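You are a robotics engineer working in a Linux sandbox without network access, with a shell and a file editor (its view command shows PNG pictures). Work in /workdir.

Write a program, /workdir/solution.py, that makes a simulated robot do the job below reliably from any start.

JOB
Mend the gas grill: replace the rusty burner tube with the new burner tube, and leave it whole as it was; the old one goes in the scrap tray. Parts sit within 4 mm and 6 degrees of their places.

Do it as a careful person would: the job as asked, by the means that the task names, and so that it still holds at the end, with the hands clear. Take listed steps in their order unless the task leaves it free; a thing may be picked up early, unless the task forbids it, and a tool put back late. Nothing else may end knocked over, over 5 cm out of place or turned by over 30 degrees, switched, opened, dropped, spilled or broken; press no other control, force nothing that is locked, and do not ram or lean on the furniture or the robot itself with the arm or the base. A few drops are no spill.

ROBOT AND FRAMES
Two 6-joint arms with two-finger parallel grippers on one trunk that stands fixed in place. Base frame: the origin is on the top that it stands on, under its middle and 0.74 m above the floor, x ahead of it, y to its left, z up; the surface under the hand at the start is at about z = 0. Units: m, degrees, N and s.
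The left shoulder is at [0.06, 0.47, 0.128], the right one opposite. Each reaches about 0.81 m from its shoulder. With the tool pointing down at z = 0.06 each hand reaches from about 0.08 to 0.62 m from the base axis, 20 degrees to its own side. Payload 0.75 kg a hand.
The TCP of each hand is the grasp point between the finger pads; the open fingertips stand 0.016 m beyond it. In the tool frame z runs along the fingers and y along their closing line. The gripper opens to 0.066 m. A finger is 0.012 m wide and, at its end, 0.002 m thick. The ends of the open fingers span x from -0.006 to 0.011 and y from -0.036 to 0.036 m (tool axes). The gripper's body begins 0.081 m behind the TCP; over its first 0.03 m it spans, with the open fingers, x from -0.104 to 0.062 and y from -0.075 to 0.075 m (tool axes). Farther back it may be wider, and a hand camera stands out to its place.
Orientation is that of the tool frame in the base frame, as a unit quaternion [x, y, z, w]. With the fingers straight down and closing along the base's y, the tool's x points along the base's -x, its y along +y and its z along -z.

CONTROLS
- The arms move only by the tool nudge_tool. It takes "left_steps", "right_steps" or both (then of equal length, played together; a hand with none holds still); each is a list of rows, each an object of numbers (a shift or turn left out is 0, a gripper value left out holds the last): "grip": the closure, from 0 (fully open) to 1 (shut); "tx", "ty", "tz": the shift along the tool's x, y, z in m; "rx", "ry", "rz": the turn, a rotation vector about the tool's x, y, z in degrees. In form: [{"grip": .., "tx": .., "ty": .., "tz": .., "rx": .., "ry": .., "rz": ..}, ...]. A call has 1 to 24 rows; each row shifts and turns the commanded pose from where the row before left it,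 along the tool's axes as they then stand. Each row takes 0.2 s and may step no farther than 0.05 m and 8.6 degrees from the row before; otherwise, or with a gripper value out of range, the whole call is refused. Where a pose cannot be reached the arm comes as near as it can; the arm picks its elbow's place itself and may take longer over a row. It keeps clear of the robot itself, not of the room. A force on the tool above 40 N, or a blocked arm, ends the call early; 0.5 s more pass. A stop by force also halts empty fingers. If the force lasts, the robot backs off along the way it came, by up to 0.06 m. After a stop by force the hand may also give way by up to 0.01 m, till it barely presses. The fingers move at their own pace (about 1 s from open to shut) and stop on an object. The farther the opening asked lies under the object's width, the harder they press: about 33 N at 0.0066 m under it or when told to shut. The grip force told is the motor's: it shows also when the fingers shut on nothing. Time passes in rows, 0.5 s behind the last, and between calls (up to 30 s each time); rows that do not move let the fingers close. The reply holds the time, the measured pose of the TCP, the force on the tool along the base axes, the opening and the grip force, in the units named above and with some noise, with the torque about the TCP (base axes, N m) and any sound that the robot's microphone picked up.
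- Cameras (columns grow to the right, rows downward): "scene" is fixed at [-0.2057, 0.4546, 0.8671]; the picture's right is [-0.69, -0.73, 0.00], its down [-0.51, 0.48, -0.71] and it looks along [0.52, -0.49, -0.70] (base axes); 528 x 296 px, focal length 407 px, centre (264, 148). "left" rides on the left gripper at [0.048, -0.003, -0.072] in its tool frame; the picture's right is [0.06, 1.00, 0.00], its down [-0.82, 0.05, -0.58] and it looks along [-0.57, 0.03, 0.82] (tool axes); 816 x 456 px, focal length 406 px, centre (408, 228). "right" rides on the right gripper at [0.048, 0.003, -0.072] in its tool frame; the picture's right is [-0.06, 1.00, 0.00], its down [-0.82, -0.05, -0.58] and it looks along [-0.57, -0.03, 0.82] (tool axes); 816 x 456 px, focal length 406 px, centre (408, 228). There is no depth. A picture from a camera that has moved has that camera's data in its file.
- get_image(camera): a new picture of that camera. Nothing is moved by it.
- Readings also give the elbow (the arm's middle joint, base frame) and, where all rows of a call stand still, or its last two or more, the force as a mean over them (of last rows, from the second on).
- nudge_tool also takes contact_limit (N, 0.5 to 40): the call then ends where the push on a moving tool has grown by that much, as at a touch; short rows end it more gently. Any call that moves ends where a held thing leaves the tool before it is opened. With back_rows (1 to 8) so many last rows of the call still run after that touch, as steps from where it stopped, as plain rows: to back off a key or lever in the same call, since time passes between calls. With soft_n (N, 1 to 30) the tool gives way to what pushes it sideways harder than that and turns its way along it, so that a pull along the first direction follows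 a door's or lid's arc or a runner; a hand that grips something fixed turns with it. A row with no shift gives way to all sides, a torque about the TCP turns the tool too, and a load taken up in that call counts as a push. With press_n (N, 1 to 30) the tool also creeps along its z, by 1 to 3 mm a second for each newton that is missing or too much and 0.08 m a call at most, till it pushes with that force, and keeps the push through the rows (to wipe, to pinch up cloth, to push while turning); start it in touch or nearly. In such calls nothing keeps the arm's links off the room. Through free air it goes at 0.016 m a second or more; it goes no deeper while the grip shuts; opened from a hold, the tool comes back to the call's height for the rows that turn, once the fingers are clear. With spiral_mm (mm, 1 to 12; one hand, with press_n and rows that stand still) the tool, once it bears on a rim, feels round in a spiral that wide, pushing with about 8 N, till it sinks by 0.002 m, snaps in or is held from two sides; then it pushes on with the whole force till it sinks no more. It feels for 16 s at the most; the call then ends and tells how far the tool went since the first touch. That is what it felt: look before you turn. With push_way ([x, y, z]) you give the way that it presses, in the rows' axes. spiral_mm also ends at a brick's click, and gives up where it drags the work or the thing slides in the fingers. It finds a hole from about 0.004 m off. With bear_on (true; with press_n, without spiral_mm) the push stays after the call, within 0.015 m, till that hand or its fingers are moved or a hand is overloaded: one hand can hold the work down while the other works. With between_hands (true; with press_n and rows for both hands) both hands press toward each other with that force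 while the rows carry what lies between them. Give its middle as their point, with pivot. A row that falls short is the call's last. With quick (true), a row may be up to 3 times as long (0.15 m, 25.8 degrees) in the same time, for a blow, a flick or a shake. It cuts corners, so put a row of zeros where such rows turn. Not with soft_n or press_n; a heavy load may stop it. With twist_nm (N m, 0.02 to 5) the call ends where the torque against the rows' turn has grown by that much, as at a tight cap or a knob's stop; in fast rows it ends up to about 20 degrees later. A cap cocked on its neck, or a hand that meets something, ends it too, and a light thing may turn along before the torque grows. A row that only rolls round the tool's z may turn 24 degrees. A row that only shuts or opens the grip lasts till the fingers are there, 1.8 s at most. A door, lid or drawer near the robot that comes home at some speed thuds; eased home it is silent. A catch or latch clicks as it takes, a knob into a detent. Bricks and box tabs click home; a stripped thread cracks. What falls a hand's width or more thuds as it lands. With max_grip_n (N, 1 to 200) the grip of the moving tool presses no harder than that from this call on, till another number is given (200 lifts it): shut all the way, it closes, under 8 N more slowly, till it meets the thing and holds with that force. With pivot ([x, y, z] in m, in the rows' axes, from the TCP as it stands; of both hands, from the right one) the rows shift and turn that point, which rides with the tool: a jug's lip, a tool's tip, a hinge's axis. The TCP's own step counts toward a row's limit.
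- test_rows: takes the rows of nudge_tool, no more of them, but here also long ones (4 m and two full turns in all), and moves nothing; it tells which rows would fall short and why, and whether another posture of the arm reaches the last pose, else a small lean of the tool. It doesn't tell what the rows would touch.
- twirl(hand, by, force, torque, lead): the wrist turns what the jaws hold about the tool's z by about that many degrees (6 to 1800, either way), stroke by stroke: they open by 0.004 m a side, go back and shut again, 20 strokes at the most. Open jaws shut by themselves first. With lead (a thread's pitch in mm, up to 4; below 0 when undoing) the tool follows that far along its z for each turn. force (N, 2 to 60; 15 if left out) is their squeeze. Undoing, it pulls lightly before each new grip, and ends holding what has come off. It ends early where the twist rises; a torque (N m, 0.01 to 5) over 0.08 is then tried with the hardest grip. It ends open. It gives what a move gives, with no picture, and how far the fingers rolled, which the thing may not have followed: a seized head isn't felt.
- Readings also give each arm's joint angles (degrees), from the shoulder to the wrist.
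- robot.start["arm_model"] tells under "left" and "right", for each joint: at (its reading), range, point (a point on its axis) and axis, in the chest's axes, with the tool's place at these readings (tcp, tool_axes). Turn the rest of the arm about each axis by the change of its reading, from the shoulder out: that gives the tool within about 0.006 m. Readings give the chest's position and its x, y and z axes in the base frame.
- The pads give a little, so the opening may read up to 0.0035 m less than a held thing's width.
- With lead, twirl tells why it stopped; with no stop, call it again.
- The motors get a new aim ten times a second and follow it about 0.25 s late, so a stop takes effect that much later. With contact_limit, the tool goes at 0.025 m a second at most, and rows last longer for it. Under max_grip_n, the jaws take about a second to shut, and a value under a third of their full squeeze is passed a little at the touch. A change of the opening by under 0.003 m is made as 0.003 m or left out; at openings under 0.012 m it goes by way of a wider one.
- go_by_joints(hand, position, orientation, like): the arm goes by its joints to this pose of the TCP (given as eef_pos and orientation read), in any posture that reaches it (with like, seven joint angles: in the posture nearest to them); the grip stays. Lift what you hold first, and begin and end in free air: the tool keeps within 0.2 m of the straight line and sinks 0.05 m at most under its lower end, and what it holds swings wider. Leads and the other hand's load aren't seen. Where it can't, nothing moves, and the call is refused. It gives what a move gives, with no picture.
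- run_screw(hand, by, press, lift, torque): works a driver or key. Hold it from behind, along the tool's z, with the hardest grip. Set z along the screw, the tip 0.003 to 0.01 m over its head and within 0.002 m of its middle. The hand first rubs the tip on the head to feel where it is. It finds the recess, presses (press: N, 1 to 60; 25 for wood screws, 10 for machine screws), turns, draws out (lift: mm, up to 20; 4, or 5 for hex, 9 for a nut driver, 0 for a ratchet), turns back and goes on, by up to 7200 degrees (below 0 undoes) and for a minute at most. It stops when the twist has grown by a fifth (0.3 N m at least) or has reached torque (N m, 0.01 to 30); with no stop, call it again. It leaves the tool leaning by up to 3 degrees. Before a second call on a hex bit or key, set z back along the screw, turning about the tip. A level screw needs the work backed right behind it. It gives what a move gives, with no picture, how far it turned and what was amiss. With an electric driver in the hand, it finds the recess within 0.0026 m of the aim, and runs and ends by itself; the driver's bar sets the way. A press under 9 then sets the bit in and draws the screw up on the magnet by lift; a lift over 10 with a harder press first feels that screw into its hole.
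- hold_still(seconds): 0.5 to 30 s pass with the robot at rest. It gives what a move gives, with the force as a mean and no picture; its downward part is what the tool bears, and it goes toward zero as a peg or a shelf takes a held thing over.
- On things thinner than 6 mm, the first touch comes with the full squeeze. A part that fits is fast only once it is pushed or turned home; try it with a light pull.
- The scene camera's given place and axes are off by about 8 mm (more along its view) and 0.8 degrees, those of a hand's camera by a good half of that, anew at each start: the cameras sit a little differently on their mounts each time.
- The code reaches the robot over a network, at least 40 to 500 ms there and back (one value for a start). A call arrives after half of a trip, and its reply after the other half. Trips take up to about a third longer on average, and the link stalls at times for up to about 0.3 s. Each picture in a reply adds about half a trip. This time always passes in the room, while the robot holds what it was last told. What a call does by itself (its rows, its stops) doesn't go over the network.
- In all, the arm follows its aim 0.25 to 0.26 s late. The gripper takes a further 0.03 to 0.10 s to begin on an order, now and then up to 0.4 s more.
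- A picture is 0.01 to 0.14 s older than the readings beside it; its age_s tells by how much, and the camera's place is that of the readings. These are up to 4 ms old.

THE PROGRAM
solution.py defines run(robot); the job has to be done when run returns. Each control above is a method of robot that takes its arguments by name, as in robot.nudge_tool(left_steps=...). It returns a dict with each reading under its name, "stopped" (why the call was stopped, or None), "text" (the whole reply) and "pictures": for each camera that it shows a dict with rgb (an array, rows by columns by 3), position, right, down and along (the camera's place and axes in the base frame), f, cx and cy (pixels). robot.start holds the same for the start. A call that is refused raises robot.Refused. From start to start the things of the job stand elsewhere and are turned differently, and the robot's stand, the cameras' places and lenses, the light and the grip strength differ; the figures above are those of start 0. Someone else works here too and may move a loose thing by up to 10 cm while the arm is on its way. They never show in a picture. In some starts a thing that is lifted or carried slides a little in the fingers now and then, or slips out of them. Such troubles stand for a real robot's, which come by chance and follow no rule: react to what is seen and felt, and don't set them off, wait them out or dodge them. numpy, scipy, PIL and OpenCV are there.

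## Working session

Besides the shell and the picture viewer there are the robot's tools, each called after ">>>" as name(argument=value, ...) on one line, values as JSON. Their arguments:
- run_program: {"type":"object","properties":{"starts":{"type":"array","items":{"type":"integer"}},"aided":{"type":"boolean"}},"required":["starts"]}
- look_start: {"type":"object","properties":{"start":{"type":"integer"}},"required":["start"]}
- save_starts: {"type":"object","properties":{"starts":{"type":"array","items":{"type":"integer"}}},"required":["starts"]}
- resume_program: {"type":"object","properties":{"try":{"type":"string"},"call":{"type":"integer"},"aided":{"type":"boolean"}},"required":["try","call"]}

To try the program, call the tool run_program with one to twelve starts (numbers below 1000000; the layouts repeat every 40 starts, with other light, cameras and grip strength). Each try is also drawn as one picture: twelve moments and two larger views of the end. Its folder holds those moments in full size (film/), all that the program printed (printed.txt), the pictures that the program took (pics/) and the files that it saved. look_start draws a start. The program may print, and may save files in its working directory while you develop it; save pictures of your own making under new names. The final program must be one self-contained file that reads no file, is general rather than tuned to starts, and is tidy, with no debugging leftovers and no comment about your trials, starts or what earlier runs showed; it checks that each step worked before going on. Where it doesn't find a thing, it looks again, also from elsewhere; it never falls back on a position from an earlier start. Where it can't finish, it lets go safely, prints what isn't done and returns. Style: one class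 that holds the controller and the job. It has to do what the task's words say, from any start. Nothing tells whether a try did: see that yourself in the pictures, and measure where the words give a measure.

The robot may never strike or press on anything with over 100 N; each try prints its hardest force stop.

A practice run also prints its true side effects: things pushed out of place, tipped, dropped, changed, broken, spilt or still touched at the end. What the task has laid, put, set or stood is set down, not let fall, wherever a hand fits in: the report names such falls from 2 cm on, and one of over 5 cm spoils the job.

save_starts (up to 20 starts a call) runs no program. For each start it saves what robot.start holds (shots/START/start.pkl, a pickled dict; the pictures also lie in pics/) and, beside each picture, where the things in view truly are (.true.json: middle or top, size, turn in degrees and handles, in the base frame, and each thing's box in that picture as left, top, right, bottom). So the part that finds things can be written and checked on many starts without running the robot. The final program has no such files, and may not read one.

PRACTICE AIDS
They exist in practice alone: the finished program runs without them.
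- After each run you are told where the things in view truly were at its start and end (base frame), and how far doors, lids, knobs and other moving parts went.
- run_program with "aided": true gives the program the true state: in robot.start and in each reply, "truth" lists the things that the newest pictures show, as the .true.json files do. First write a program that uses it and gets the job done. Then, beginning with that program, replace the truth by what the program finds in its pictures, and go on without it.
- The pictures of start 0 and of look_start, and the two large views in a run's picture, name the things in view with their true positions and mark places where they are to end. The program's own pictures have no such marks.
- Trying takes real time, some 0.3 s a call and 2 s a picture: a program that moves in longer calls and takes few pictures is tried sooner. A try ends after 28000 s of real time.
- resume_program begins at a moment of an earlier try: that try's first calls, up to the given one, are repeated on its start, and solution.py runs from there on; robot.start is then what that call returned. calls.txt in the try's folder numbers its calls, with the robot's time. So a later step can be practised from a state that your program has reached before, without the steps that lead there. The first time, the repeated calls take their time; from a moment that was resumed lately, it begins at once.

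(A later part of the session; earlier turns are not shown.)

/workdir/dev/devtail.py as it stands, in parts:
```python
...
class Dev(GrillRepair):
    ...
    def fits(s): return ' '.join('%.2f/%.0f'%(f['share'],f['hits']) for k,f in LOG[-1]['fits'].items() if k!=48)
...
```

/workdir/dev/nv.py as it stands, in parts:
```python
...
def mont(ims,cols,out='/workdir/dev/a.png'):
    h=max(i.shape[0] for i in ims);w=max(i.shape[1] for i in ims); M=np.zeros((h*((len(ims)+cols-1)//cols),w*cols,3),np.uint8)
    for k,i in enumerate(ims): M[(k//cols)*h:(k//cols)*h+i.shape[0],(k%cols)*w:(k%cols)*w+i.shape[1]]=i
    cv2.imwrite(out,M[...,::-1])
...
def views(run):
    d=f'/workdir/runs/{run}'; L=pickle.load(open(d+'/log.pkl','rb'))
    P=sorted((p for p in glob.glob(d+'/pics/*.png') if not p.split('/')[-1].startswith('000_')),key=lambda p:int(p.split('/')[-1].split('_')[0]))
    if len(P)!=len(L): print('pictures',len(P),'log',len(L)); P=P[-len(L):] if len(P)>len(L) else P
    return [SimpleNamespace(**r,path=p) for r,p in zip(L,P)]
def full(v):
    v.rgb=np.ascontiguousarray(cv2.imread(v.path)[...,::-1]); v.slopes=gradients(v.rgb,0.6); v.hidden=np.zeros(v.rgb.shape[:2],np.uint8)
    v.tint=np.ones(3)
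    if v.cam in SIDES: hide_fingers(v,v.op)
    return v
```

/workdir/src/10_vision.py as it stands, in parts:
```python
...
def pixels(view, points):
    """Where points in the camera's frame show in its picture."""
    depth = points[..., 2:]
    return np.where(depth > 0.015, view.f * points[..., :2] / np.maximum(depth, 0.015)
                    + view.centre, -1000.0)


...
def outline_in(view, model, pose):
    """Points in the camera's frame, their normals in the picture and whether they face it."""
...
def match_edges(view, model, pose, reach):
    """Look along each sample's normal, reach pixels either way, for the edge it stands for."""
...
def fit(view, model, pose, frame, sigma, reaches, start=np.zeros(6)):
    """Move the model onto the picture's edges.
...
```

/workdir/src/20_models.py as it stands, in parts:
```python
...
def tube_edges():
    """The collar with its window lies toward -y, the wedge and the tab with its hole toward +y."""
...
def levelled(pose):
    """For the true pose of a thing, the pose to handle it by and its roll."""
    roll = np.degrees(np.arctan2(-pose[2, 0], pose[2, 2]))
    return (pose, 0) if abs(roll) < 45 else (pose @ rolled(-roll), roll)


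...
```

```bash
cd /workdir; cat src/45_job.py src/50_run.py; cat dev/devtail.py dev/x4.py dev/t3.py dev/z1.py dev/sv.py
```

```text
    # ------------------------------------------------------------ taking a part

    @staticmethod
    def shaft(part, pose, grasp, start=None, end=None):
        """TCP poses that move the part from start to end above pose; None is the carrying height."""
        top = max(CARRY_HEIGHT - pose[2, 3], STRAIGHT_RISE + 0.01)
        start, end = (top if rise is None else rise for rise in (start, end))
        steps = np.sin(np.linspace(0, np.pi / 2, 4 + int(abs(end - start) / 0.007))[1:]) ** 2
        lean = best_lean(part.way.arm, part, pose, grasp)
        return lifted(part.way.arm, part, pose, lean, start + steps * (end - start)) @ grasp

    def above(self, part, pose, grasp):
        return self.shaft(part, pose, grasp)[-1]

    def approach(self, part, grasp, start=None, end=None):
        """The shaft over a part that lies still, for open fingers."""
        return slanted(part.pose @ grasp, self.shaft(part, part.pose, grasp, start, end))

    def withdraw(self, part):
        """Stop pressing, open the fingers just clear of the part and draw them up."""
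        arm = part.way.arm
        self.refresh()
        self.glide(arm, self.tool(arm), touching=True)
        self.set_opening(arm, part.spread)
        part.held = None
        self.follow(arm, self.approach(part, inv(part.pose) @ self.tool(arm), 0))
        self.set_opening(arm, FULL_OPENING)

    def still_there(self, part):
        """Look whether the part lies about where the hand expects it."""
        before, roll = part.pose, part.roll
        if (self.recognise(self.look(part.way.arm), part, before[:3, 3], 0.12)
                and np.less(gap(before @ rolled(roll), part.pose @ rolled(part.roll)), (0.013, 8)).all()):
            return True
        self.grill_seen &= not self.in_grill(before)
        if not part.seen:
            self.shun(part)
        return False

    def grip(self, part):
        """From just over the part, bring the fingers round it and shut them; tell if they hold it."""
        arm, tool = part.way.arm, part.pose @ part.way.grasp
        if not (self.settle(arm, slanted(tool, raised(tool, STRAIGHT_RISE - 0.005)), 0.0015, 0.004)
                and self.settle(arm, tool, 0.001, 0.0012) and gap(self.tool(arm), tool)[0] < 0.004):
            return False
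        hold(part, inv(self.tool(arm)) @ part.pose)
        part.lay = part.pose
        self.set_opening(arm, 0)
        return abs(self.opening(arm) - part.width) < 0.004

    def take(self, part):
        """Go to the part, looking at it from high and from low, and grip it; tell if that worked."""
        arm, grasp = part.way.arm, part.way.grasp
        self.make_room(arm)
        if not self.swing(arm, self.above(part, part.pose, grasp)):
            self.shun(part)
            return False
        if not self.still_there(part):
            return False
        self.set_opening(arm, part.spread)
        way_up = self.approach(part, grasp, STRAIGHT_RISE)
        arrived = self.follow(arm, self.approach(part, grasp, None, STRAIGHT_RISE))
        if arrived and not self.still_there(part):
            self.follow(arm, way_up)
            self.set_opening(arm, FULL_OPENING)
            return False
        if arrived and self.grip(part):
            return True
        self.shun(part)
        self.withdraw(part)
        return False

    def lift(self, part):
        """Raise the gripped part to the carrying height. Where it first sat is its seat."""
        self.see_in_hand(part)
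        part.lay = part.pose
        if part.untouched and sits(part, self.grill @ part.seat, 0.004, 0.0055):
            for user in (self.old, self.new) if part is self.old else (part,):
                user.seat = inv(self.grill) @ part.lay
        part.untouched = False
        self.carry(part, self.shaft(part, part.lay, inv(part.held), 0))
        self.see_in_hand(part)
        self.settle(part.way.arm, self.above(part, part.lay, part.aloft), 0.003, 0.003)
        self.check_hold(part)

    def check_hold(self, part):
        if self.opening(part.way.arm) < 0.7 * part.width or "left the tool" in str(self.reply["stopped"]):
            raise Lost

    def carry(self, part, poses, touching=False):
        arrived = self.follow(part.way.arm, poses, touching)
        self.check_hold(part)
        return arrived

    # ------------------------------------------------------------ putting a part down

    def drag(self, part):
        arm = part.way.arm
        self.glide(arm, raised(part.way.goal, 0.001) @ part.grasp, touching=True)
        part.pose = self.tool(arm) @ part.held

    @staticmethod
    def turn_over(part):
        """From here on, handle the held tube as it is to be set down: rolled toward upright."""
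        angle = righting(part)
        part.roll += angle
        part.way.grasp = rolled(angle) @ part.way.grasp
        hold(part, part.held @ rolled(-angle))

    def bring_over(self, part, goal):
        """Swing the held part over goal; return whether it got there."""
        arm = part.way.arm
        self.refresh()
        return any(self.carry(part, arc(arm, self.tool(arm), self.above(part, goal, part.aloft)))
                   for _ in range(2))

    def set_down(self, part, goal):
        """Lower the part onto the table or into the tray; return whether it got there."""
        arm = part.way.arm
        if not self.carry(part, self.shaft(part, goal, part.aloft, None, 0.015)):
            return False
        self.see_in_hand(part)
        self.glide(arm, raised(goal, -0.001) @ part.grasp, 0.003, touching=True)
        part.pose = self.tool(arm) @ inv(part.grasp)
        return part.pose[2, 3] < goal[2, 3] + 0.012

    def slide_in(self, part, goal):
        """Lower the grate into its pocket; return whether it sits.

        Where it lands on a wall, it is pushed toward its low side, which the other wall stops.
        """
        arm, aim = part.way.arm, np.zeros(3)
        for _ in range(5):
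            for rise in (0.021, 0.015, 0.011, -0.001):
                self.glide(arm, shift(*aim) @ raised(goal, rise) @ part.grasp, 0.002, touching=rise < 0)
            for pushes_left in (2, 1, 0):
                seated, height = self.feels_seated(part, goal), part.pose[2, 3] - goal[2, 3]
                if seated and height < 0.0025:
                    return True
                lean = (part.pose[:3, 2] - goal[:3, 2]) * (1, 1, 0)
                downhill = lean / (norm(lean) + 0.001)
                if not (pushes_left and part.seen and height < 0.006 and sits(part, goal, 0.012, 0.012)):
                    break
                pressed = raised(self.tool(arm), -height - 0.001)
                self.carry(part, [shift(*downhill * push) @ pressed for push in PUSH], True)
            aim += 0.0015 * downhill
            self.glide(arm, raised(self.tool(arm), STRAIGHT_RISE))
            if not self.well_held(part):
                break
        return False

    def fit_in(self, part, goal):
        """Lower the part onto its supports, feeling round for them; return whether it sits."""
        arm = part.way.arm
        circle = [shift(0.003 * np.cos(a), 0.003 * np.sin(a)) for a in np.linspace(0, 4 * np.pi, 19)]
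        for x, y in ((0, 0), (0, 0.002), (0, -0.002), (0.002, 0), (-0.002, 0)):
            if not self.settle(arm, goal @ shift(x, y, part.entry) @ part.grasp, 0.0007, 0.002):
                break
            self.glide(arm, goal @ shift(x, y, -0.003) @ part.grasp, 0.002, touching=True)
            if self.feels_seated(part, goal):
                return True
            self.carry(part, raised(goal, -0.004) @ np.array(circle + [shift()] * 2) @ part.grasp, True)
            if self.feels_seated(part, goal):
                return True
            self.glide(arm, raised(self.tool(arm), STRAIGHT_RISE))
            if not self.well_held(part):
                break
        self.check_hold(part)
        return False

    def feels_seated(self, part, goal):
        self.check_hold(part)
        self.see_in_hand(part)
        return part.seen and sits(part, goal, 0.0055)

    def well_held(self, part):
        self.check_hold(part)
        self.see_in_hand(part)
        return part.seen and part.skew < MOST_SKEW

    def seat(self, part, goal):
        """From above its seat, lower the part into it; return whether it may be let go."""
        self.settle(part.way.arm, self.above(part, goal, part.aloft), 0.001, 0.003)
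        return (self.carry(part, self.shaft(part, goal, part.aloft, None, STRAIGHT_RISE))
                and self.well_held(part)
                and (self.slide_in if part is self.grate else self.fit_in)(part, goal))

    def lay_down(self, part):
        """From above the goal of its way, lower the part to it; return whether it rests there."""
        view, goal = self.see_in_hand(part), part.way.goal
        if part.way.place == SEAT:
            self.grill_seen = self.grill_stays(view) and part.skew < MOST_SKEW and self.seat(part, goal)
            return self.grill_seen
        if part.way.place == TRAY:
            self.tray.seen = self.tray_stays(view) and self.set_down(part, goal)
            return self.tray.seen
        return self.set_down(part, goal)

    def put(self, part):
        """Carry the held part to the goal of its way and set it there, or else on the table."""
        for _ in range(4):
            if self.bring_over(part, part.way.goal) and self.lay_down(part):
                return
            if part.way.place == TABLE:
                self.bare &= footprints([(part.way.goal, part.size)]) == 0
            self.shun(part)
            part.pose = self.tool(part.way.arm) @ inv(part.aloft)
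            if part.pose[2, 3] < CARRY_HEIGHT - 0.008:
                self.carry(part, self.shaft(part, part.pose, part.aloft, 0))
            part.way = self.plan_retreat(part)
        raise Stuck(f"the {part.name} cannot be set down")

    # ------------------------------------------------------------ the job

    def lies_at(self, part, place):
        if place == SEAT:
            return not part.roll and sits(part, self.grill @ part.seat, 0.0035)
        if place == TRAY:
            return all(over(self.tray.pose, self.tray.size, shift(*corner))
                       for corner in apply(part.pose, part.corners)) and part.pose[2, 3] < 0.012
        return part.pose[2, 3] < 0.02 and not self.in_grill(part.pose)

    def move(self, part):
        """Take the part along its way, and look where it has got to."""
        arm = part.way.arm
        if not self.take(part):
            return
        try:
            if part.way.place == ASIDE:
                self.drag(part)
            else:
                self.lift(part)
                if part.way.place == UPRIGHT:
                    self.turn_over(part)
                self.put(part)
        except Lost:
            part.pose, part.seen = self.tool(arm) @ inv(part.grasp), False
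            self.withdraw(part)
            if norm(part.pose[:2, 3] - part.lay[:2, 3]) < 0.03:
                part.pose = part.lay
        else:
            self.withdraw(part)
            self.recognise(self.look(arm), part, part.pose[:3, 3], 0.12)
        self.tray.seen &= not over(self.tray.pose, self.tray.size, part.pose)

    def bring(self, part, place):
        """Move a part until it is seen to lie in its place."""
        for _ in range(14):
            if not self.grill_seen:
                self.search_grill()
            for thing in (self.tray, part):
                if not thing.seen:
                    self.search(thing)
            if self.lies_at(part, place):
                return
            part.way = self.plan(part, UPRIGHT if place == SEAT and part.roll else place)
            if part.way.cost > IMPOSSIBLE:
                raise Stuck(f"no arm can bring the {part.name} to the {place}")
            self.move(part)
        raise Stuck(f"the {part.name} does not get to the {place}")

    def mend(self):
        for arm in self.arms:
            self.fold(arm)
        self.survey(self.calibrate())
        while self.todo:
            part, place = self.todo[0]
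            if place == TRAY and self.in_grill(part.pose) and self.plan(part, TRAY).cost > 7:
                # The way to the tray is cramped; there is more room once the new tube is in.
                self.todo[:2] = (part, TABLE), self.todo[1], (part, TRAY)
            else:
                self.bring(part, place)
                self.todo.pop(0)

    def stand_clear(self):
        """Put back what a hand still holds, and draw both arms in."""
        for part in self.parts:
            if part.held is not None:
                with suppress(Lost):
                    self.bring_over(part, part.lay)
                    self.set_down(part, part.lay)
                self.withdraw(part)
        for arm in self.arms:
            self.fold(arm)
def run(robot):
    job = GrillRepair(robot)
    try:
        job.mend()
    except (Stuck, robot.Refused, np.linalg.LinAlgError) as trouble:
        print(f"Stopped: {trouble}.")
        print("Not done:", ", ".join(f"{part.name} to the {place}" for part, place in job.todo))
    job.stand_clear()

import pickle as _pk, time as _tm, traceback as _tb, sys as _sys
np.set_printoptions(suppress=True,linewidth=220,precision=1)
LOG=[]; STATE={}; TXT=[]; NOTES=[]
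def out(*a): TXT.append(' '.join(str(x) for x in a))
_fit=fit
def fit(view,model,pose,frame,sigma,reaches,start=np.zeros(6)):
    r=_fit(view,model,pose,frame,sigma,reaches,start)
    if hasattr(view,'rec'):
        k=len(model); old=view.rec['fits'].get(k)
        if old is None or r.merit>old['merit']: view.rec['fits'][k]=dict(model=model.astype(np.float32),pose=r.pose,merit=r.merit,share=r.share,hits=r.hits)
    return r
class Spy:
    def __init__(s,robot): s.r=robot; s.start=robot.start; s.Refused=robot.Refused; s.n=0; s.truth=None; s.t=0
    def __getattr__(s,name):
        def call(**kw):
            s.n+=1; r=getattr(s.r,name)(**kw)
            if name=='get_image': s.truth=r.get('truth')
            else:
                s.t=r.get('t')
                x=[l for l in r['text'].split('\n') if not l.startswith(('t:','left_','right_','chest','left joints','right joints','stops so far'))]
                if x or r['stopped']: out('   !',s.n,name,r['stopped'],x); NOTES.append('!%d:%s'%(s.n,(r['stopped'] or x[0])[:24]))
            return r
        return call
def dif(A,B):
    v=to_vector(inv(A)@B); return np.r_[v[:3]*1e3,np.degrees(v[3:])]
def xyz(T): return '(%.3f %.3f %.3f yaw %.0f tilt %.1f)'%(*T[:3,3],yaw_of(T),tilt_of(T))
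def gname(g):
    return '(%+.0f p%.0f r%.0f y%.0f)'%(np.degrees(np.arctan2(-g[1,0],-g[0,0])),np.degrees(np.arcsin(-g[2,0])),np.degrees(np.arcsin(g[2,1])),1e3*(g@shift(z=0.008))[1,3])
NAMES={'grate':'grill grate','heat shield':'heat shield','rusty tube':'rusty burner tube','new tube':'burner tube','scrap tray':'scrap tray'}
class Dev(GrillRepair):
    def say(s,*a): out(f'[{s.robot.n} v{len(LOG)-1}]',*a)
    def note(s,t): NOTES.append(f'{s.robot.n}:{t}')
    def true(s,p):
        ts=[t for t in s.robot.truth or [] if t['name']==NAMES[p.name] and 'centre' in t]
        if not ts or p.pose is None: return ''
        c=(p.pose@[0,0,p.size[2]/2,1])[:3]; t=min(ts,key=lambda t:norm(c-t['centre']))
        return 'TRUE err %s yaw %.0f tilt %s'%((c-t['centre'])*1e3,(yaw_of(p.pose)-t['yaw']+90)%180-90,t.get('tilt'))
    def fits(s): return ' '.join('%.2f/%.0f'%(f['share'],f['hits']) for k,f in LOG[-1]['fits'].items() if k!=48)
    def picture(self,camera):
        v=super().picture(camera)
        v.rec=dict(n=self.robot.n,cam=camera,pose=v.pose,tool=None,joints=None,f=v.f,centre=v.centre,fits={},truth=self.robot.truth,op=self.reply.get(camera+'_opening',0),t=self.robot.t)
        LOG.append(v.rec); return v
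    def place_view(s,v):
        super().place_view(v)
        v.rec.update(pose=v.pose,tool=v.tool,joints=v.joints)
    def survey(s,v):
        s.say('calibrated',xyz(s.grill),s.left.offset,s.right.offset)
        super().survey(v); STATE.update(bare=s.bare.copy(),grill=s.grill,tray=s.tray.pose,new=s.new.pose,arms=s.arms)
    def plan(s,p,pl,*a,**k):
        w=super().plan(p,pl,*a,**k); s.say('PLAN',p.name,pl,'->',w.place,w.arm.name,'%.1f'%w.cost,gname(w.grasp),xyz(w.goal)); return w
    def recognise(s,v,p,*a,**k):
        old=p.pose; r=super().recognise(v,p,*a,**k)
        s.say('recognise',p.name,r,s.fits(),(xyz(p.pose)+' roll %.0f'%p.roll) if r else '',dif(old,p.pose) if r and old is not None else '',s.true(p) if r else '')
        if not r and old is not None: s.note('unseen '+p.name[:3])
        return r
    def see_in_hand(s,p,*a,**k):
        old=p.held; h=p.way.arm; v=super().see_in_hand(p,*a,**k)
        s.say(' in hand',s.fits(),'op %.4f'%s.opening(h),'slide',dif(old,p.held),'skew %.1f'%p.skew,'at',dif(s.grill@p.seat,alike(p,p.pose,s.grill@p.seat)) if over(s.grill,RIM,p.pose) else xyz(p.pose),'F',np.array(s.reply[h.name+'_ft_force']),s.true(p))
        if not p.seen: s.note('blind '+p.name[:3])
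        return v
    def grill_stays(s,v,*a,**k):
        g=super().grill_stays(v,*a,**k); f=LOG[-1]['fits'].get(len(OTHER_HALF)); s.say(' grill_stays',g,s.fits(),dif(s.grill@shift(0.084,0,0.12),f['pose']@shift(0.084,0,0.12)))
        if not g: s.note('grill?')
        return g
    def search_grill(s):
        old=s.grill; super().search_grill(); s.say('search_grill',s.fits(),dif(old,s.grill),dif(old,LOG[-1]['fits'][len(OTHER_HALF)]['pose']))
    def tray_stays(s,v,*a,**k):
        g=super().tray_stays(v,*a,**k); s.say(' tray_stays',g,s.fits(),'%.2f'%share_of(yellowness(v,s.tray.pose)))
        if not g: s.note('tray?')
        return g
    def follow(s,h,poses,touching=False):
        r=super().follow(h,poses,touching)
        if touching: R=s.grill[:3,:3].T; s.say('  touch miss(grill axes)',R@(s.tool(h)[:3,3]-poses[-1][:3,3])*1e3,np.degrees(R@Rotation.from_matrix(s.tool(h)[:3,:3]@poses[-1][:3,:3].T).as_rotvec()),'F',R@np.array(s.reply[h.name+'_ft_force']))
        return r
    def lies_at(s,p,pl,*a,**k):
        r=super().lies_at(p,pl,*a,**k); s.say('lies_at',p.name,pl,r,dif(s.grill@p.seat,alike(p,p.pose,s.grill@p.seat)) if pl==SEAT and s.in_grill(p.pose) else ''); return r
    def drag(s,p):
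        s.note('drag '+p.name[:3]); super().drag(p); s.say('drag',xyz(p.pose))
    def plan_retreat(s,p):
        w=super().plan_retreat(p); s.note('retreat '+p.name[:3]); s.say('RETREAT',p.name,'%.1f'%w.cost,xyz(w.goal)); return w
    def still_there(s,p):
        r=super().still_there(p)
        if not r and p.seen: s.note('moved '+p.name[:3])
        return r
    def grip(s,p):
        r=super().grip(p); s.say('grip',r,s.fits(),'op %.4f'%s.opening(p.way.arm))
        if not r: s.note('nogrip '+p.name[:3])
        return r
    def slide_in(s,*a):
        s.say('slide_in'); n=len(LOG); r=super().slide_in(*a); s.note('slide%d'%(len(LOG)-n)); return r
    def glide(s,h,g,step=0.004,touching=False):
        r=super().glide(h,g,step,touching)
        if step==0.002 and not touching: s.say('  step miss',s.grill[:3,:3].T@(s.tool(h)[:3,3]-g[:3,3])*1e3)
        return r
    def seat(s,p,*a,**k):
        r=super().seat(p,*a,**k); s.say('seat',r)
        if not r: s.note('noseat '+p.name[:3])
        return r
    def settle(s,h,g,*a,**k):
        n=s.robot.n; r=super().settle(h,g,*a,**k); s.say('  settle',s.robot.n-n,(s.tool(h)[:3,3]-g[:3,3])*1e3,'%.2f'%gap(s.tool(h),g)[1]); return r
def run(robot):
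    x=globals().get('Exp',Dev)(Spy(robot)); t0=_tm.time()
    try: x.mend(); end='DONE'
    except Exception as e: out(_tb.format_exc()); end='FAIL '+repr(e)
    try: x.stand_clear()
    except Exception as e: out(_tb.format_exc()); end+=' FAIL2 '+repr(e)
    line=f"{end} calls {x.robot.n} views {len(LOG)} t {x.robot.t} real {_tm.time()-t0:.0f} cpu {_tm.process_time():.0f} | "+', '.join(NOTES)
    out(line); print(line[:600]); open('log.txt','w').write('\n'.join(TXT)+'\n')
    _pk.dump(LOG,open('log.pkl','wb')); _pk.dump(STATE,open('state.pkl','wb'))

_righting=righting
class Exp(Dev):
    def mend(s):
        global righting
        for arm in s.arms: s.fold(arm)
        s.survey(s.calibrate())
        p=s.new; sg=1 if int(s.grill[0,3]*1000)%2 else -1
        righting=lambda part: sg*(np.sign(part.roll*sg) or 1)*RIGHTING_TURN
        for k in range(6):
            if not p.seen: s.search(p)
            s.note('roll%.0f'%p.roll)
            if abs(p.roll)>160: break
            p.way=s.plan(p,UPRIGHT); s.move(p)
        righting=_righting
        for k in range(7):
            if not p.seen: s.search(p)
            s.note('roll%.0f'%p.roll)
            if not p.roll: break
            p.way=s.plan(p,UPRIGHT); s.move(p)
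# re-run recognise on logged views: t3.py thing run:idx,idx ...   (prior = none | p for truth-near prior)
from nv import *
def job(run):
    S=pickle.load(open(f'/workdir/runs/{run}/state.pkl','rb')); j=GrillRepair.__new__(GrillRepair)
    j.grill=S['grill']; j.tray=make_tray(); j.tray.pose=S['tray']; j.grate,j.shield=make_grate(),make_shield(); j.old,j.new=make_tube('rusty tube',RUST),make_tube('new tube',STEEL); return j
NM={'old':'rusty burner tube','new':'burner tube'}
if __name__=='__main__':
  ims=[]
  for a in sys.argv[2:]:
    run,idx=a.split(':'); V=views(run)
    for i in map(int,idx.split(',')):
        j=job(run); th=getattr(j,sys.argv[1]); v=full(V[i]); t0=time.time()
        ts=[t for t in v.truth or [] if t['name']==NM[sys.argv[1]] and 'centre' in t and not (inv(j.grill)@np.r_[t['centre'],1])[0]<-0.03*(t['centre'][2]>0.04)-9*(t['centre'][2]<=0.04)]
        c=np.array(ts[0]['centre']) if ts else (v.tool@shift(-0.13,0,0.29))[:3,3]
        ok=j.recognise(v,th,c+(0.02,-0.02,0),0.15); t0=time.time()-t0
        if ok:
            T=th.pose@rolled(th.roll); r=fit(v,th.edges,T,T,(.001,)*3+(.5,)*3,(2,))
            print(run,i,'%.1fs'%t0,'roll %.0f'%th.roll,'share %.2f/%.0f'%(r.share,r.hits),'err',((T@[0,0,0.013,1])[:3]-c)*1e3,'tilt %.1f'%tilt_of(T),[(t['tilt'],t['yaw']) for t in ts if 'tilt' in t],'yaw %.0f'%yaw_of(th.pose))
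        else: print(run,i,'%.1fs'%t0,'none',len(ts))
        ims.append(draw(v,[(th.edges,T,(0,255,0))] if ok else [],0.6,0.8))
  mont(ims,3)
from nv import *
# z1.py run:idx:x:y:half ...   (coordinates in the flipped full-size picture)
ims=[]
for a in sys.argv[1:]:
    run,i,x,y,h=a.split(':'); x,y,h=int(x),int(y),int(h); v=full(views(run)[int(i)])
    im=(255*(v.rgb[::-1,::-1]/255.)**0.7).astype(np.uint8); im=np.pad(im,((h,h),(h,h),(0,0)))
    ims.append(cv2.resize(im[y:y+2*h,x:x+2*h],(480,480),interpolation=cv2.INTER_CUBIC))
mont(ims,3)
# usage: sv.py cols scale [m] [n] run:idx[,idx] ...
from nv import *
cols=int(sys.argv[1]); k=float(sys.argv[2]); ims=[]; cs=[(0,255,0),(255,0,255),(0,255,255),(255,128,0)]
for a in sys.argv[3:]:
    if ':' not in a: continue
    run,idx=a.split(':'); V=views(run)
    for i in map(int,idx.split(',')):
        v=full(V[i]); im=draw(v,[] if 'n' in sys.argv else [(f['model'],f['pose'],cs[j%4]) for j,f in enumerate(v.fits.values())],k,0.85,mask='m' in sys.argv)
        cv2.putText(im,f"{i} n{v.n} "+' '.join('%.2f'%f['share'] for f in v.fits.values()),(3,14),0,0.45,(255,255,0),1); ims.append(im)
mont(ims,cols)
```

View /workdir/dev/a.png

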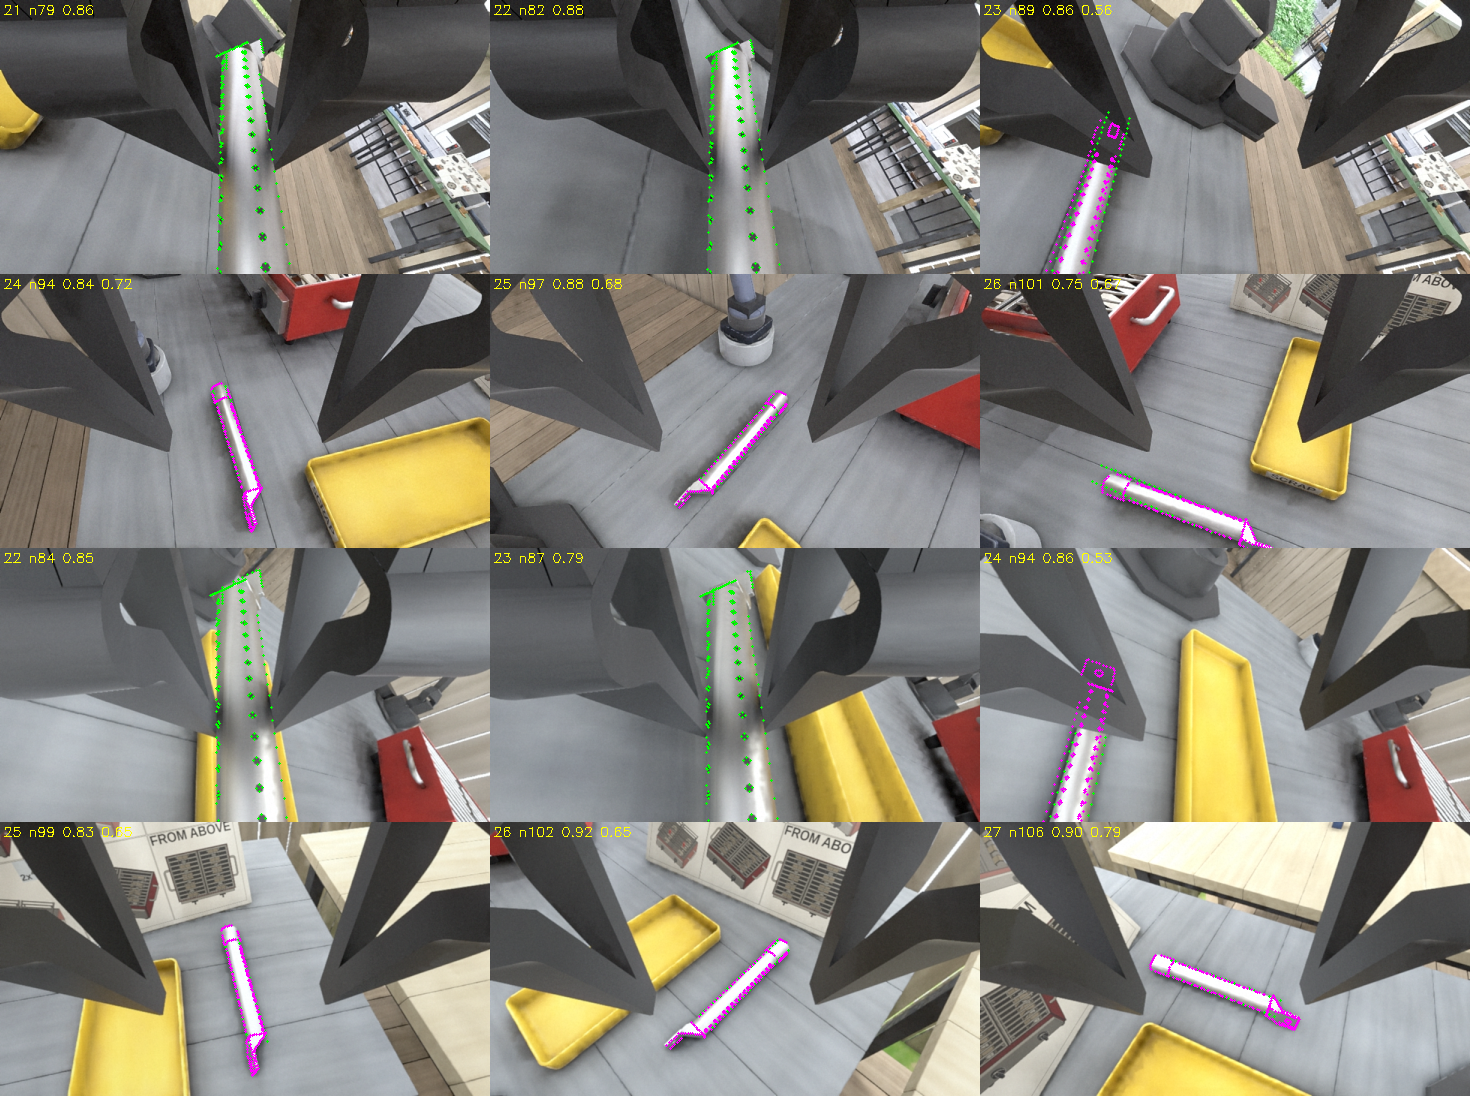

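```bash
cd /workdir/dev; cat nv.py t4.py; cat > z2.py <<'E'
from nv import *
# z2.py run:idx ... zoom on the tube fit with hits (green) and misses (red)
ims=[]; E=tube_edges()
for a in sys.argv[1:]:
    run,i=a.split(':'); v=full(views(run)[int(i)])
    f=max((f for k,f in v.fits.items() if k>200),key=lambda f:f['merit']); T=f['pose']
    r=fit(v,E,T,T,(.001,)*3+(.5,1,.5),(3,2)); T=r.pose
    found,nrm,good,shows=match_edges(v,E,T,2); uv=pixels(v,outline_in(v,E,T)[0]); miss=((uv-found)*nrm).sum(1); hit=np.exp(-0.5*(miss/1.2)**2)*good
    lo=uv[shows].min(0)-12; hi=uv[shows].max(0)+12; c=(lo+hi)/2; h=(hi-lo).max()/2; K=720/(2*h)
    A=np.array([[-K,0,360+K*c[0]],[0,-K,360+K*c[1]]])
    im=cv2.warpAffine(v.rgb,A,(720,720),flags=cv2.INTER_CUBIC)
    for p,s,g in zip(uv,shows,hit):
        if s: cv2.circle(im,tuple(np.round(A@np.r_[p,1]).astype(int)),1,(0,255,0) if g>0.6 else (255,0,0),-1)
    cv2.putText(im,f'{a} {r.share:.2f} roll {levelled(T)[1]:.0f}',(4,16),0,0.55,(255,255,0),1); ims.append(im)
mont(ims,2)
E
python z2.py 028_start2:24 028_start2:25 028_start13:25 028_start13:26
```

```text
import pickle,glob,json,time,sys
exec(compile(''.join(open(_f).read() for _f in sorted(glob.glob('/workdir/src/*.py'))),'src','exec'))
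np.set_printoptions(suppress=True,linewidth=200,precision=2)
def load(run): return pickle.load(open(glob.glob(f'/workdir/runs/{run}*')[0]+'/log.pkl','rb'))
def shot(s): return pickle.load(open(f'/workdir/shots/{s}/start.pkl','rb'))
def truth(s):
    th={}
    for c in ['scene','left','right']:
        for t in json.load(open(f'/workdir/shots/{s}/pics/000_{c}.true.json'))['things']:
            if 'centre' in t: th[(t['name'],tuple(t['centre']))]=t
    return list(th.values())
def thing(tr,name,f=lambda t:True):
    t=[t for t in tr if t['name']==name and 'centre' in t and f(t)]
    if not t: return None
    t=t[0]; T=flat(*t['centre'][:2],t['yaw'],t['centre'][2]-t['size'][2]/2)
    return T@shift(y=0.018) if name=='gas grill' else T
def draw(view,items,k=1,gam=1,flip=True,mask=False):
    im=(255*(view.rgb/255.)**gam).astype(np.uint8)
    if mask: im=im.copy(); im[view.hidden>0,2]=160
    im=cv2.resize(im,None,fx=k,fy=k,interpolation=cv2.INTER_CUBIC if k>=1 else cv2.INTER_AREA).copy()
    for S,T,col in items:
        P,n,ok=outline_in(view,S,T)
        for p in pixels(view,P)[ok]:
            if np.abs(p).max()<3000: cv2.circle(im,(int(round((p[0]+.5)*k-.5)),int(round((p[1]+.5)*k-.5))),1,col,-1)
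    return np.ascontiguousarray(im[::-1,::-1]) if flip and view.rgb.shape[1]>600 else im
def mont(ims,cols,out='/workdir/dev/a.png'):
    h=max(i.shape[0] for i in ims);w=max(i.shape[1] for i in ims); M=np.zeros((h*((len(ims)+cols-1)//cols),w*cols,3),np.uint8)
    for k,i in enumerate(ims): M[(k//cols)*h:(k//cols)*h+i.shape[0],(k%cols)*w:(k%cols)*w+i.shape[1]]=i
    cv2.imwrite(out,M[...,::-1])
def dif(A,B):
    v=to_vector(inv(A)@B); return np.r_[v[:3]*1e3,np.degrees(v[3:])]
def views(run):
    d=f'/workdir/runs/{run}'; L=pickle.load(open(d+'/log.pkl','rb'))
    P=sorted((p for p in glob.glob(d+'/pics/*.png') if not p.split('/')[-1].startswith('000_')),key=lambda p:int(p.split('/')[-1].split('_')[0]))
    if len(P)!=len(L): print('pictures',len(P),'log',len(L)); P=P[-len(L):] if len(P)>len(L) else P
    return [SimpleNamespace(**r,path=p) for r,p in zip(L,P)]
def full(v):
    v.rgb=np.ascontiguousarray(cv2.imread(v.path)[...,::-1]); v.slopes=gradients(v.rgb,0.6); v.hidden=np.zeros(v.rgb.shape[:2],np.uint8)
    v.tint=np.ones(3)
    if v.cam in SIDES: hide_fingers(v,v.op)
    return v
# false positives: t4.py k n  (worker k of n)
from t3 import *
import random
cv2.setNumThreads(1)
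runs=sorted(r.split('/')[-1] for p in ('020','021','027') for r in glob.glob(f'/workdir/runs/{p}*'))
k,n=int(sys.argv[1]),int(sys.argv[2]); random.seed(5); tot=0; found=0
for run in runs[k::n]:
    V=views(run); idx=[i for i,v in enumerate(V) if v.cam!='scene' and v.tool is not None and v.op>0.06 and i>10]
    for i in idx[:7][::2]+random.sample(idx[7:],3):
        for w in (['new'] if i in idx[:7] else ['new','old']):
            j=job(run); th=getattr(j,w); v=full(V[i])
            c=(v.tool@shift(-0.13,0,v.tool[2,3]))[:3,3]; tot+=1
            if j.recognise(v,th,c,0.3):
                found+=1; T=th.pose@rolled(th.roll); m=(T@[0,0,0.013,1])[:3]
                ts=[t for t in v.truth or [] if t['name']==NM[w] and 'centre' in t]
                t=min(ts,key=lambda t:norm(m-t['centre'])) if ts else None
                if t is None or norm(m-t['centre'])>0.017 or abs(abs(th.roll)-t.get('tilt',0))>20:
                    r=fit(v,th.edges,T,T,(.001,)*3+(.5,)*3,(2,)); print(run,i,w,'roll %.0f share %.2f/%.0f'%(th.roll,r.share,r.hits),m,t and (m-t['centre'])*1e3,flush=True)
                    cv2.imwrite(f'/tmp/fp_{run}_{i}_{w}.png',draw(v,[(th.edges,T,(0,255,0))],0.6,0.8)[...,::-1])
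print('total',tot,'found',found)
```

View /workdir/dev/a.png

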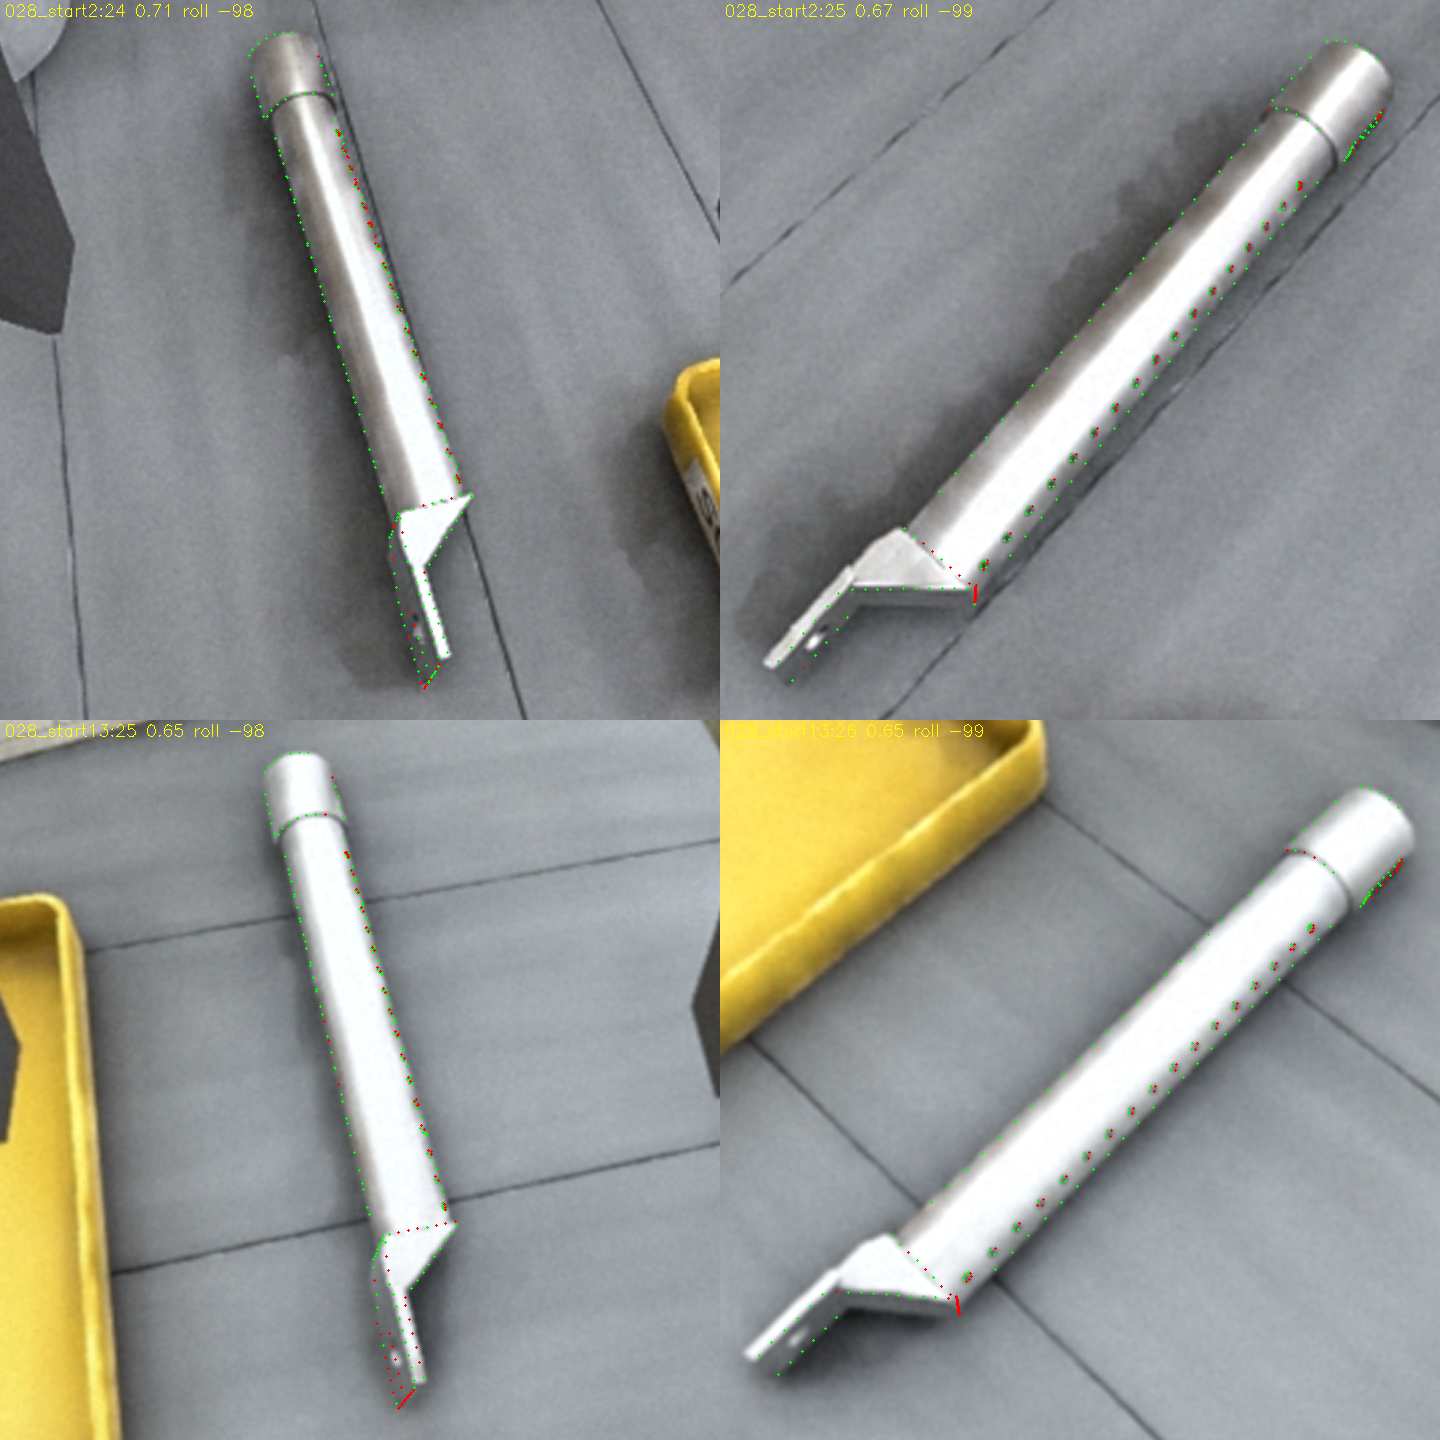

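```bash
cd /workdir/dev; cat w.sh; grep -v 'settle\|touch miss' ../runs/028_start7/log.txt | sed -n '10,200p' | cut -c1-210
```

```text
# w.sh run from to
awk -v a=$2 -v b=$3 '{ if (match($0,/^\[[0-9]+/)) n=substr($0,2,RLENGTH-1)+0; else if ($1=="!") n=$2+0; if (n>=a && n<=b) print }' /workdir/runs/$1/log.txt | grep -v "lies_at .* False" | sed 's/; the commanded pose.*//; s/  */ /g' | cut -c1-${4:-200}
[77 v20]  in hand 0.91/167 op 0.0208 slide [ 0.2 -0.1 -0.  -0.1 -0.5  0. ] skew 0.0 at (0.300 -0.116 0.140 yaw 113 tilt 0.8) F [-0.4 -0.2 -2.8] TRUE err [-5.7 -1.5  0.2] yaw 0 tilt 1
[81 v21]  in hand 0.87/162 op 0.0208 slide [-0.2  0.2  0.2  0.1  0.8 -0.1] skew 0.0 at (0.289 -0.158 0.151 yaw 90 tilt 0.5) F [-2.2 -4.4 -2. ] TRUE err [-4.5 -2.8  2. ] yaw 2 tilt 65
[84 v22]  in hand 0.88/163 op 0.0208 slide [ 0.1  0.1  0.   0.1 -0.1 -0. ] skew 0.0 at (0.285 -0.162 0.017 yaw 90 tilt 0.1) F [-0.5 -2.  -1.1] TRUE err [-5.6 -2.8  2.9] yaw 1 tilt 65
[91 v23] recognise new tube False 0.48/52   
[95 v24] recognise new tube False 0.75/139   
[98 v25] recognise new tube False 0.70/118   
[102 v26] recognise new tube False 0.58/144   
[105 v27] recognise new tube True 0.86/89 (0.282 -0.145 -0.002 yaw 89 tilt 0.2) roll 98 [13.5  3.2 -7.5  0.2  0.1 -1.7] TRUE err [-8.7 -1.  -1.7] yaw -1 tilt 99
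[105 v27] PLAN new tube upright -> upright right 5.3 (-93 p6 r24 y0) (0.225 -0.160 0.003 yaw 90 tilt 0.0)
[108 v28] recognise new tube True 0.73/89 (0.285 -0.147 -0.002 yaw 89 tilt 0.5) roll 99 [-1.8 -2.7 -0.6  0.2  0.   0.1] TRUE err [-5.9 -2.8 -2.3] yaw -1 tilt 99
[111 v29] recognise new tube True 0.93/81 (0.285 -0.147 -0.000 yaw 89 tilt 0.5) roll 99 [ 0.1 -0.2  2.2 -0.  -0.  -0. ] TRUE err [-5.7 -2.7 -0.1] yaw -1 tilt 99
[115 v29] grip True 0.93/81 op 0.0208
[116 v30]  in hand 0.93/69 op 0.0208 slide [ 0.1  0.6  2.  -0.1 -0.1 -0.3] skew 0.0 at (0.285 -0.146 0.000 yaw 89 tilt 0.3) F [-1.6 -1.9  2.1] TRUE err [-6.  -3.3  0.3] yaw -1 tilt 99
[119 v31]  in hand 0.90/68 op 0.0208 slide [ 0.2 -0.5 -0.3  0.  -0.1  0. ] skew 0.0 at (0.290 -0.146 0.141 yaw 89 tilt 0.4) F [ 0.5  0.2 -2.9] TRUE err [-6.3 -2.3 -1. ] yaw -1 tilt 99
[123 v32]  in hand 0.92/69 op 0.0208 slide [-0.2 -0.   0.  -0.   0.1 -0. ] skew 0.0 at (0.230 -0.158 0.149 yaw 90 tilt 0.6) F [-1.6 -3.7 -2.4] TRUE err [-4.5 -3.6  2.4] yaw -1 tilt 164
[126 v33]  in hand 0.79/59 op 0.0208 slide [ 0.5  0.9  0.4  0.1  0.  -0.1] skew 0.0 at (0.224 -0.162 0.020 yaw 90 tilt 0.2) F [ 1.   0.6 -1.1] TRUE err [-5.9 -2.8  3.6] yaw -0 tilt 165
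[133 v34] recognise new tube False 0.51/22   
[137 v35] recognise new tube False 0.79/135   
[140 v36] recognise new tube True 0.85/146 (0.223 -0.150 -0.001 yaw 90 tilt 1.8) roll 179 [11.2  2.  -5.2 -1.9 -0.5 -0.3] TRUE err [-9.7 -1.5  0.1] yaw -1 tilt 179
[140 v36] PLAN new tube upright -> upright right 5.3 (+90 p0 r24 y-0) (0.210 -0.160 0.003 yaw -90 tilt 0.0)
[143 v37] recognise new tube True 0.98/121 (0.225 -0.151 0.001 yaw 91 tilt 0.7) roll -180 [-1.7 -1.9  1.4  1.1 -0.   0.7] TRUE err [-7.6 -3.3  1.6] yaw -0 tilt 179
[146 v38] recognise new tube False 0.87/108   
[152 v39] recognise new tube True 0.80/137 (0.224 -0.151 -0.004 yaw 91 tilt 0.2) roll 179 [ 0.6  0.4 -4.9  0.5  0.  -0.1] TRUE err [-7.8 -2.7 -3.2] yaw -0 tilt 179
[152 v39] PLAN new tube upright -> upright right 5.3 (-87 p6 r-24 y0) (0.315 -0.400 0.003 yaw 90 tilt 0.0)
[155 v40] recognise new tube True 0.93/69 (0.225 -0.153 -0.001 yaw 91 tilt 1.3) roll 179 [-2.2 -0.3  3.3 -1.1 -0.   0.1] TRUE err [-7.7 -4.9  0.1] yaw -0 tilt 179
[158 v41] recognise new tube True 0.93/81 (0.223 -0.152 0.001 yaw 91 tilt 0.8) roll 179 [ 1.   1.9  2.4  0.5 -0.   0. ] TRUE err [-9.6 -3.9  2.4] yaw -0 tilt 179
[164 v41] grip True 0.93/81 op 0.0208
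[165 v42]  in hand 0.89/68 op 0.0208 slide [ 0.6  1.8  1.3 -0.  -0.1 -0.2] skew 0.0 at (0.221 -0.152 0.001 yaw 91 tilt 0.8) F [-0.1  2.2  5.7] TRUE err [-11.4  -2.9   2.4] yaw -0 tilt 179
[168 v43]  in hand 0.86/66 op 0.0208 slide [-0.3 -0.2 -0.3 -0.2  0.1  0.1] skew 0.0 at (0.225 -0.154 0.143 yaw 91 tilt 1.3) F [-0.2 -0.4 -3.3] TRUE err [-11.1  -3.4   1.8] yaw -0 tilt 179
[172 v44]  in hand 0.87/66 op 0.0208 slide [0.1 0.6 0.2 0.1 0.  0.1] skew 0.0 at (0.317 -0.399 0.143 yaw 90 tilt 1.4) F [-1.7  2.3 -2.3] TRUE err [-13.9   2.7   1.2] yaw 2 tilt 113
[175 v45]  in hand 0.65/49 op 0.0208 slide [ 0.2 -0.2 -0.2 -0.  -0.  -0.1] skew 0.0 at (0.315 -0.397 0.017 yaw 90 tilt 0.7) F [ 0.6 -0.1  1. ] TRUE err [-13.4   2.6   1.2] yaw 2 tilt 114
[182 v46] recognise new tube False 0.95/50   
[185 v47] recognise new tube True 0.67/144 (0.317 -0.403 -0.001 yaw 90 tilt 0.6) roll 113 [-3.5 -1.6 -4.3  0.5  0.2 -0.1] TRUE err [-11.    1.7  -0.9] yaw -1 tilt 99
[185 v47] PLAN new tube upright -> upright right 6.5 (-87 p6 r-24 y0) (0.315 -0.400 0.003 yaw 90 tilt 0.0)
[188 v48] recognise new tube False 0.62/69   
[191 v49] recognise new tube True 0.67/141 (0.318 -0.403 -0.004 yaw 90 tilt 0.0) roll 112 [ 0.2 -1.  -3.2 -0.6 -0.  -0.1] TRUE err [-10.2   1.9  -4.1] yaw -1 tilt 99
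[191 v49] PLAN new tube upright -> table right 7.6 (-90 p7 r0 y0) (0.240 -0.040 0.000 yaw 135 tilt 0.0)
[194 v50] recognise new tube True 0.71/79 (0.317 -0.404 -0.002 yaw 90 tilt 1.0) roll 113 [-1.3  1.   2.  -1.  -0.   0. ] TRUE err [-11.5   0.7  -2.1] yaw -1 tilt 99
[197 v51] recognise new tube True 0.75/88 (0.313 -0.405 -0.003 yaw 90 tilt 2.6) roll 112 [-1.1  3.3 -0.5 -1.6 -0.   0.2] TRUE err [-15.2  -0.5  -2.6] yaw -1 tilt 99
[201 v51] grip True 0.75/88 op 0.0200
[202 v52]  in hand 0.78/62 op 0.0200 slide [0.1 1.8 2.2 1.3 0.4 0.8] skew 0.0 at (0.312 -0.405 -0.002 yaw 91 tilt 1.7) F [-2.4  0.8  3.5] TRUE err [-16.7  -1.2  -2.7] yaw 11 tilt 91
[206 v53]  in hand 0.79/60 op 0.0200 slide [ 0.   0.2  0.7  0.7  0.1 -0.2] skew 0.0 at (0.314 -0.406 0.145 yaw 91 tilt 1.0) F [ 1.   0.1 -3.2] TRUE err [-16.2  -0.9  -2.9] yaw 23 tilt 91
[211 v54]  in hand 0.84/63 op 0.0200 slide [ 0.5 -0.1  1.1 -0.1  0.1 -0.4] skew 0.0 at (0.244 -0.037 0.143 yaw 135 tilt 1.1) F [-1.2 -4.3 -1.6] TRUE err [-9.7 -8.   0.7] yaw 47 tilt 92
[214 v55]  in hand 0.79/58 op 0.0200 slide [ 0.1 -0.7  0.1  0.5 -0.   0.1] skew 0.0 at (0.241 -0.040 0.016 yaw 135 tilt 0.7) F [ 0.7 -0.3  0.4] TRUE err [-9.5 -7.4  2.1] yaw 63 tilt 91
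[221 v56] recognise new tube True 0.78/85 (0.243 -0.034 0.002 yaw 135 tilt 0.9) roll 113 [ 2.8 -4.3 -0.2 -0.7 -0.3  0.1] TRUE err [-8.1 -5.4  2.3] yaw -1 tilt 99
[221 v56] PLAN new tube upright -> upright left 6.3 (+87 p6 r24 y-0) (0.420 0.530 0.003 yaw -90 tilt 0.0)
[227 v57] recognise new tube False 0.52/88   
[233 v58] recognise new tube True 0.61/153 (0.244 -0.033 0.001 yaw 135 tilt 0.6) roll 110 [ 0.3 -1.5 -1.6  1.5 -0.   0.5] TRUE err [-7.1 -3.8  0.7] yaw -1 tilt 99
[233 v58] PLAN new tube upright -> upright left 7.2 (-90 p0 r-24 y0) (0.420 0.530 0.003 yaw -90 tilt 0.0)
[239 v59] recognise new tube False 0.63/88   
[245 v60] recognise new tube True 0.62/155 (0.244 -0.033 0.001 yaw 135 tilt 0.9) roll 110 [-0.1 -0.5 -0.1  0.3  0.   0.2] TRUE err [-6.7 -3.5  0.6] yaw -1 tilt 99
[245 v60] PLAN new tube upright -> upright left 8.3 (+87 p6 r24 y-0) (0.420 0.530 0.003 yaw -90 tilt 0.0)
[251 v61] recognise new tube False 0.73/81   
DONE calls 254 views 62 t 773.6 real 697 cpu 185 | 57:roll0, 91:unseen new, 95:unseen new, 98:unseen new, 102:unseen new, 105:roll98, 133:unseen new, 137:unseen new, 140:roll179, 140:roll179, 146:unseen new, 15
```

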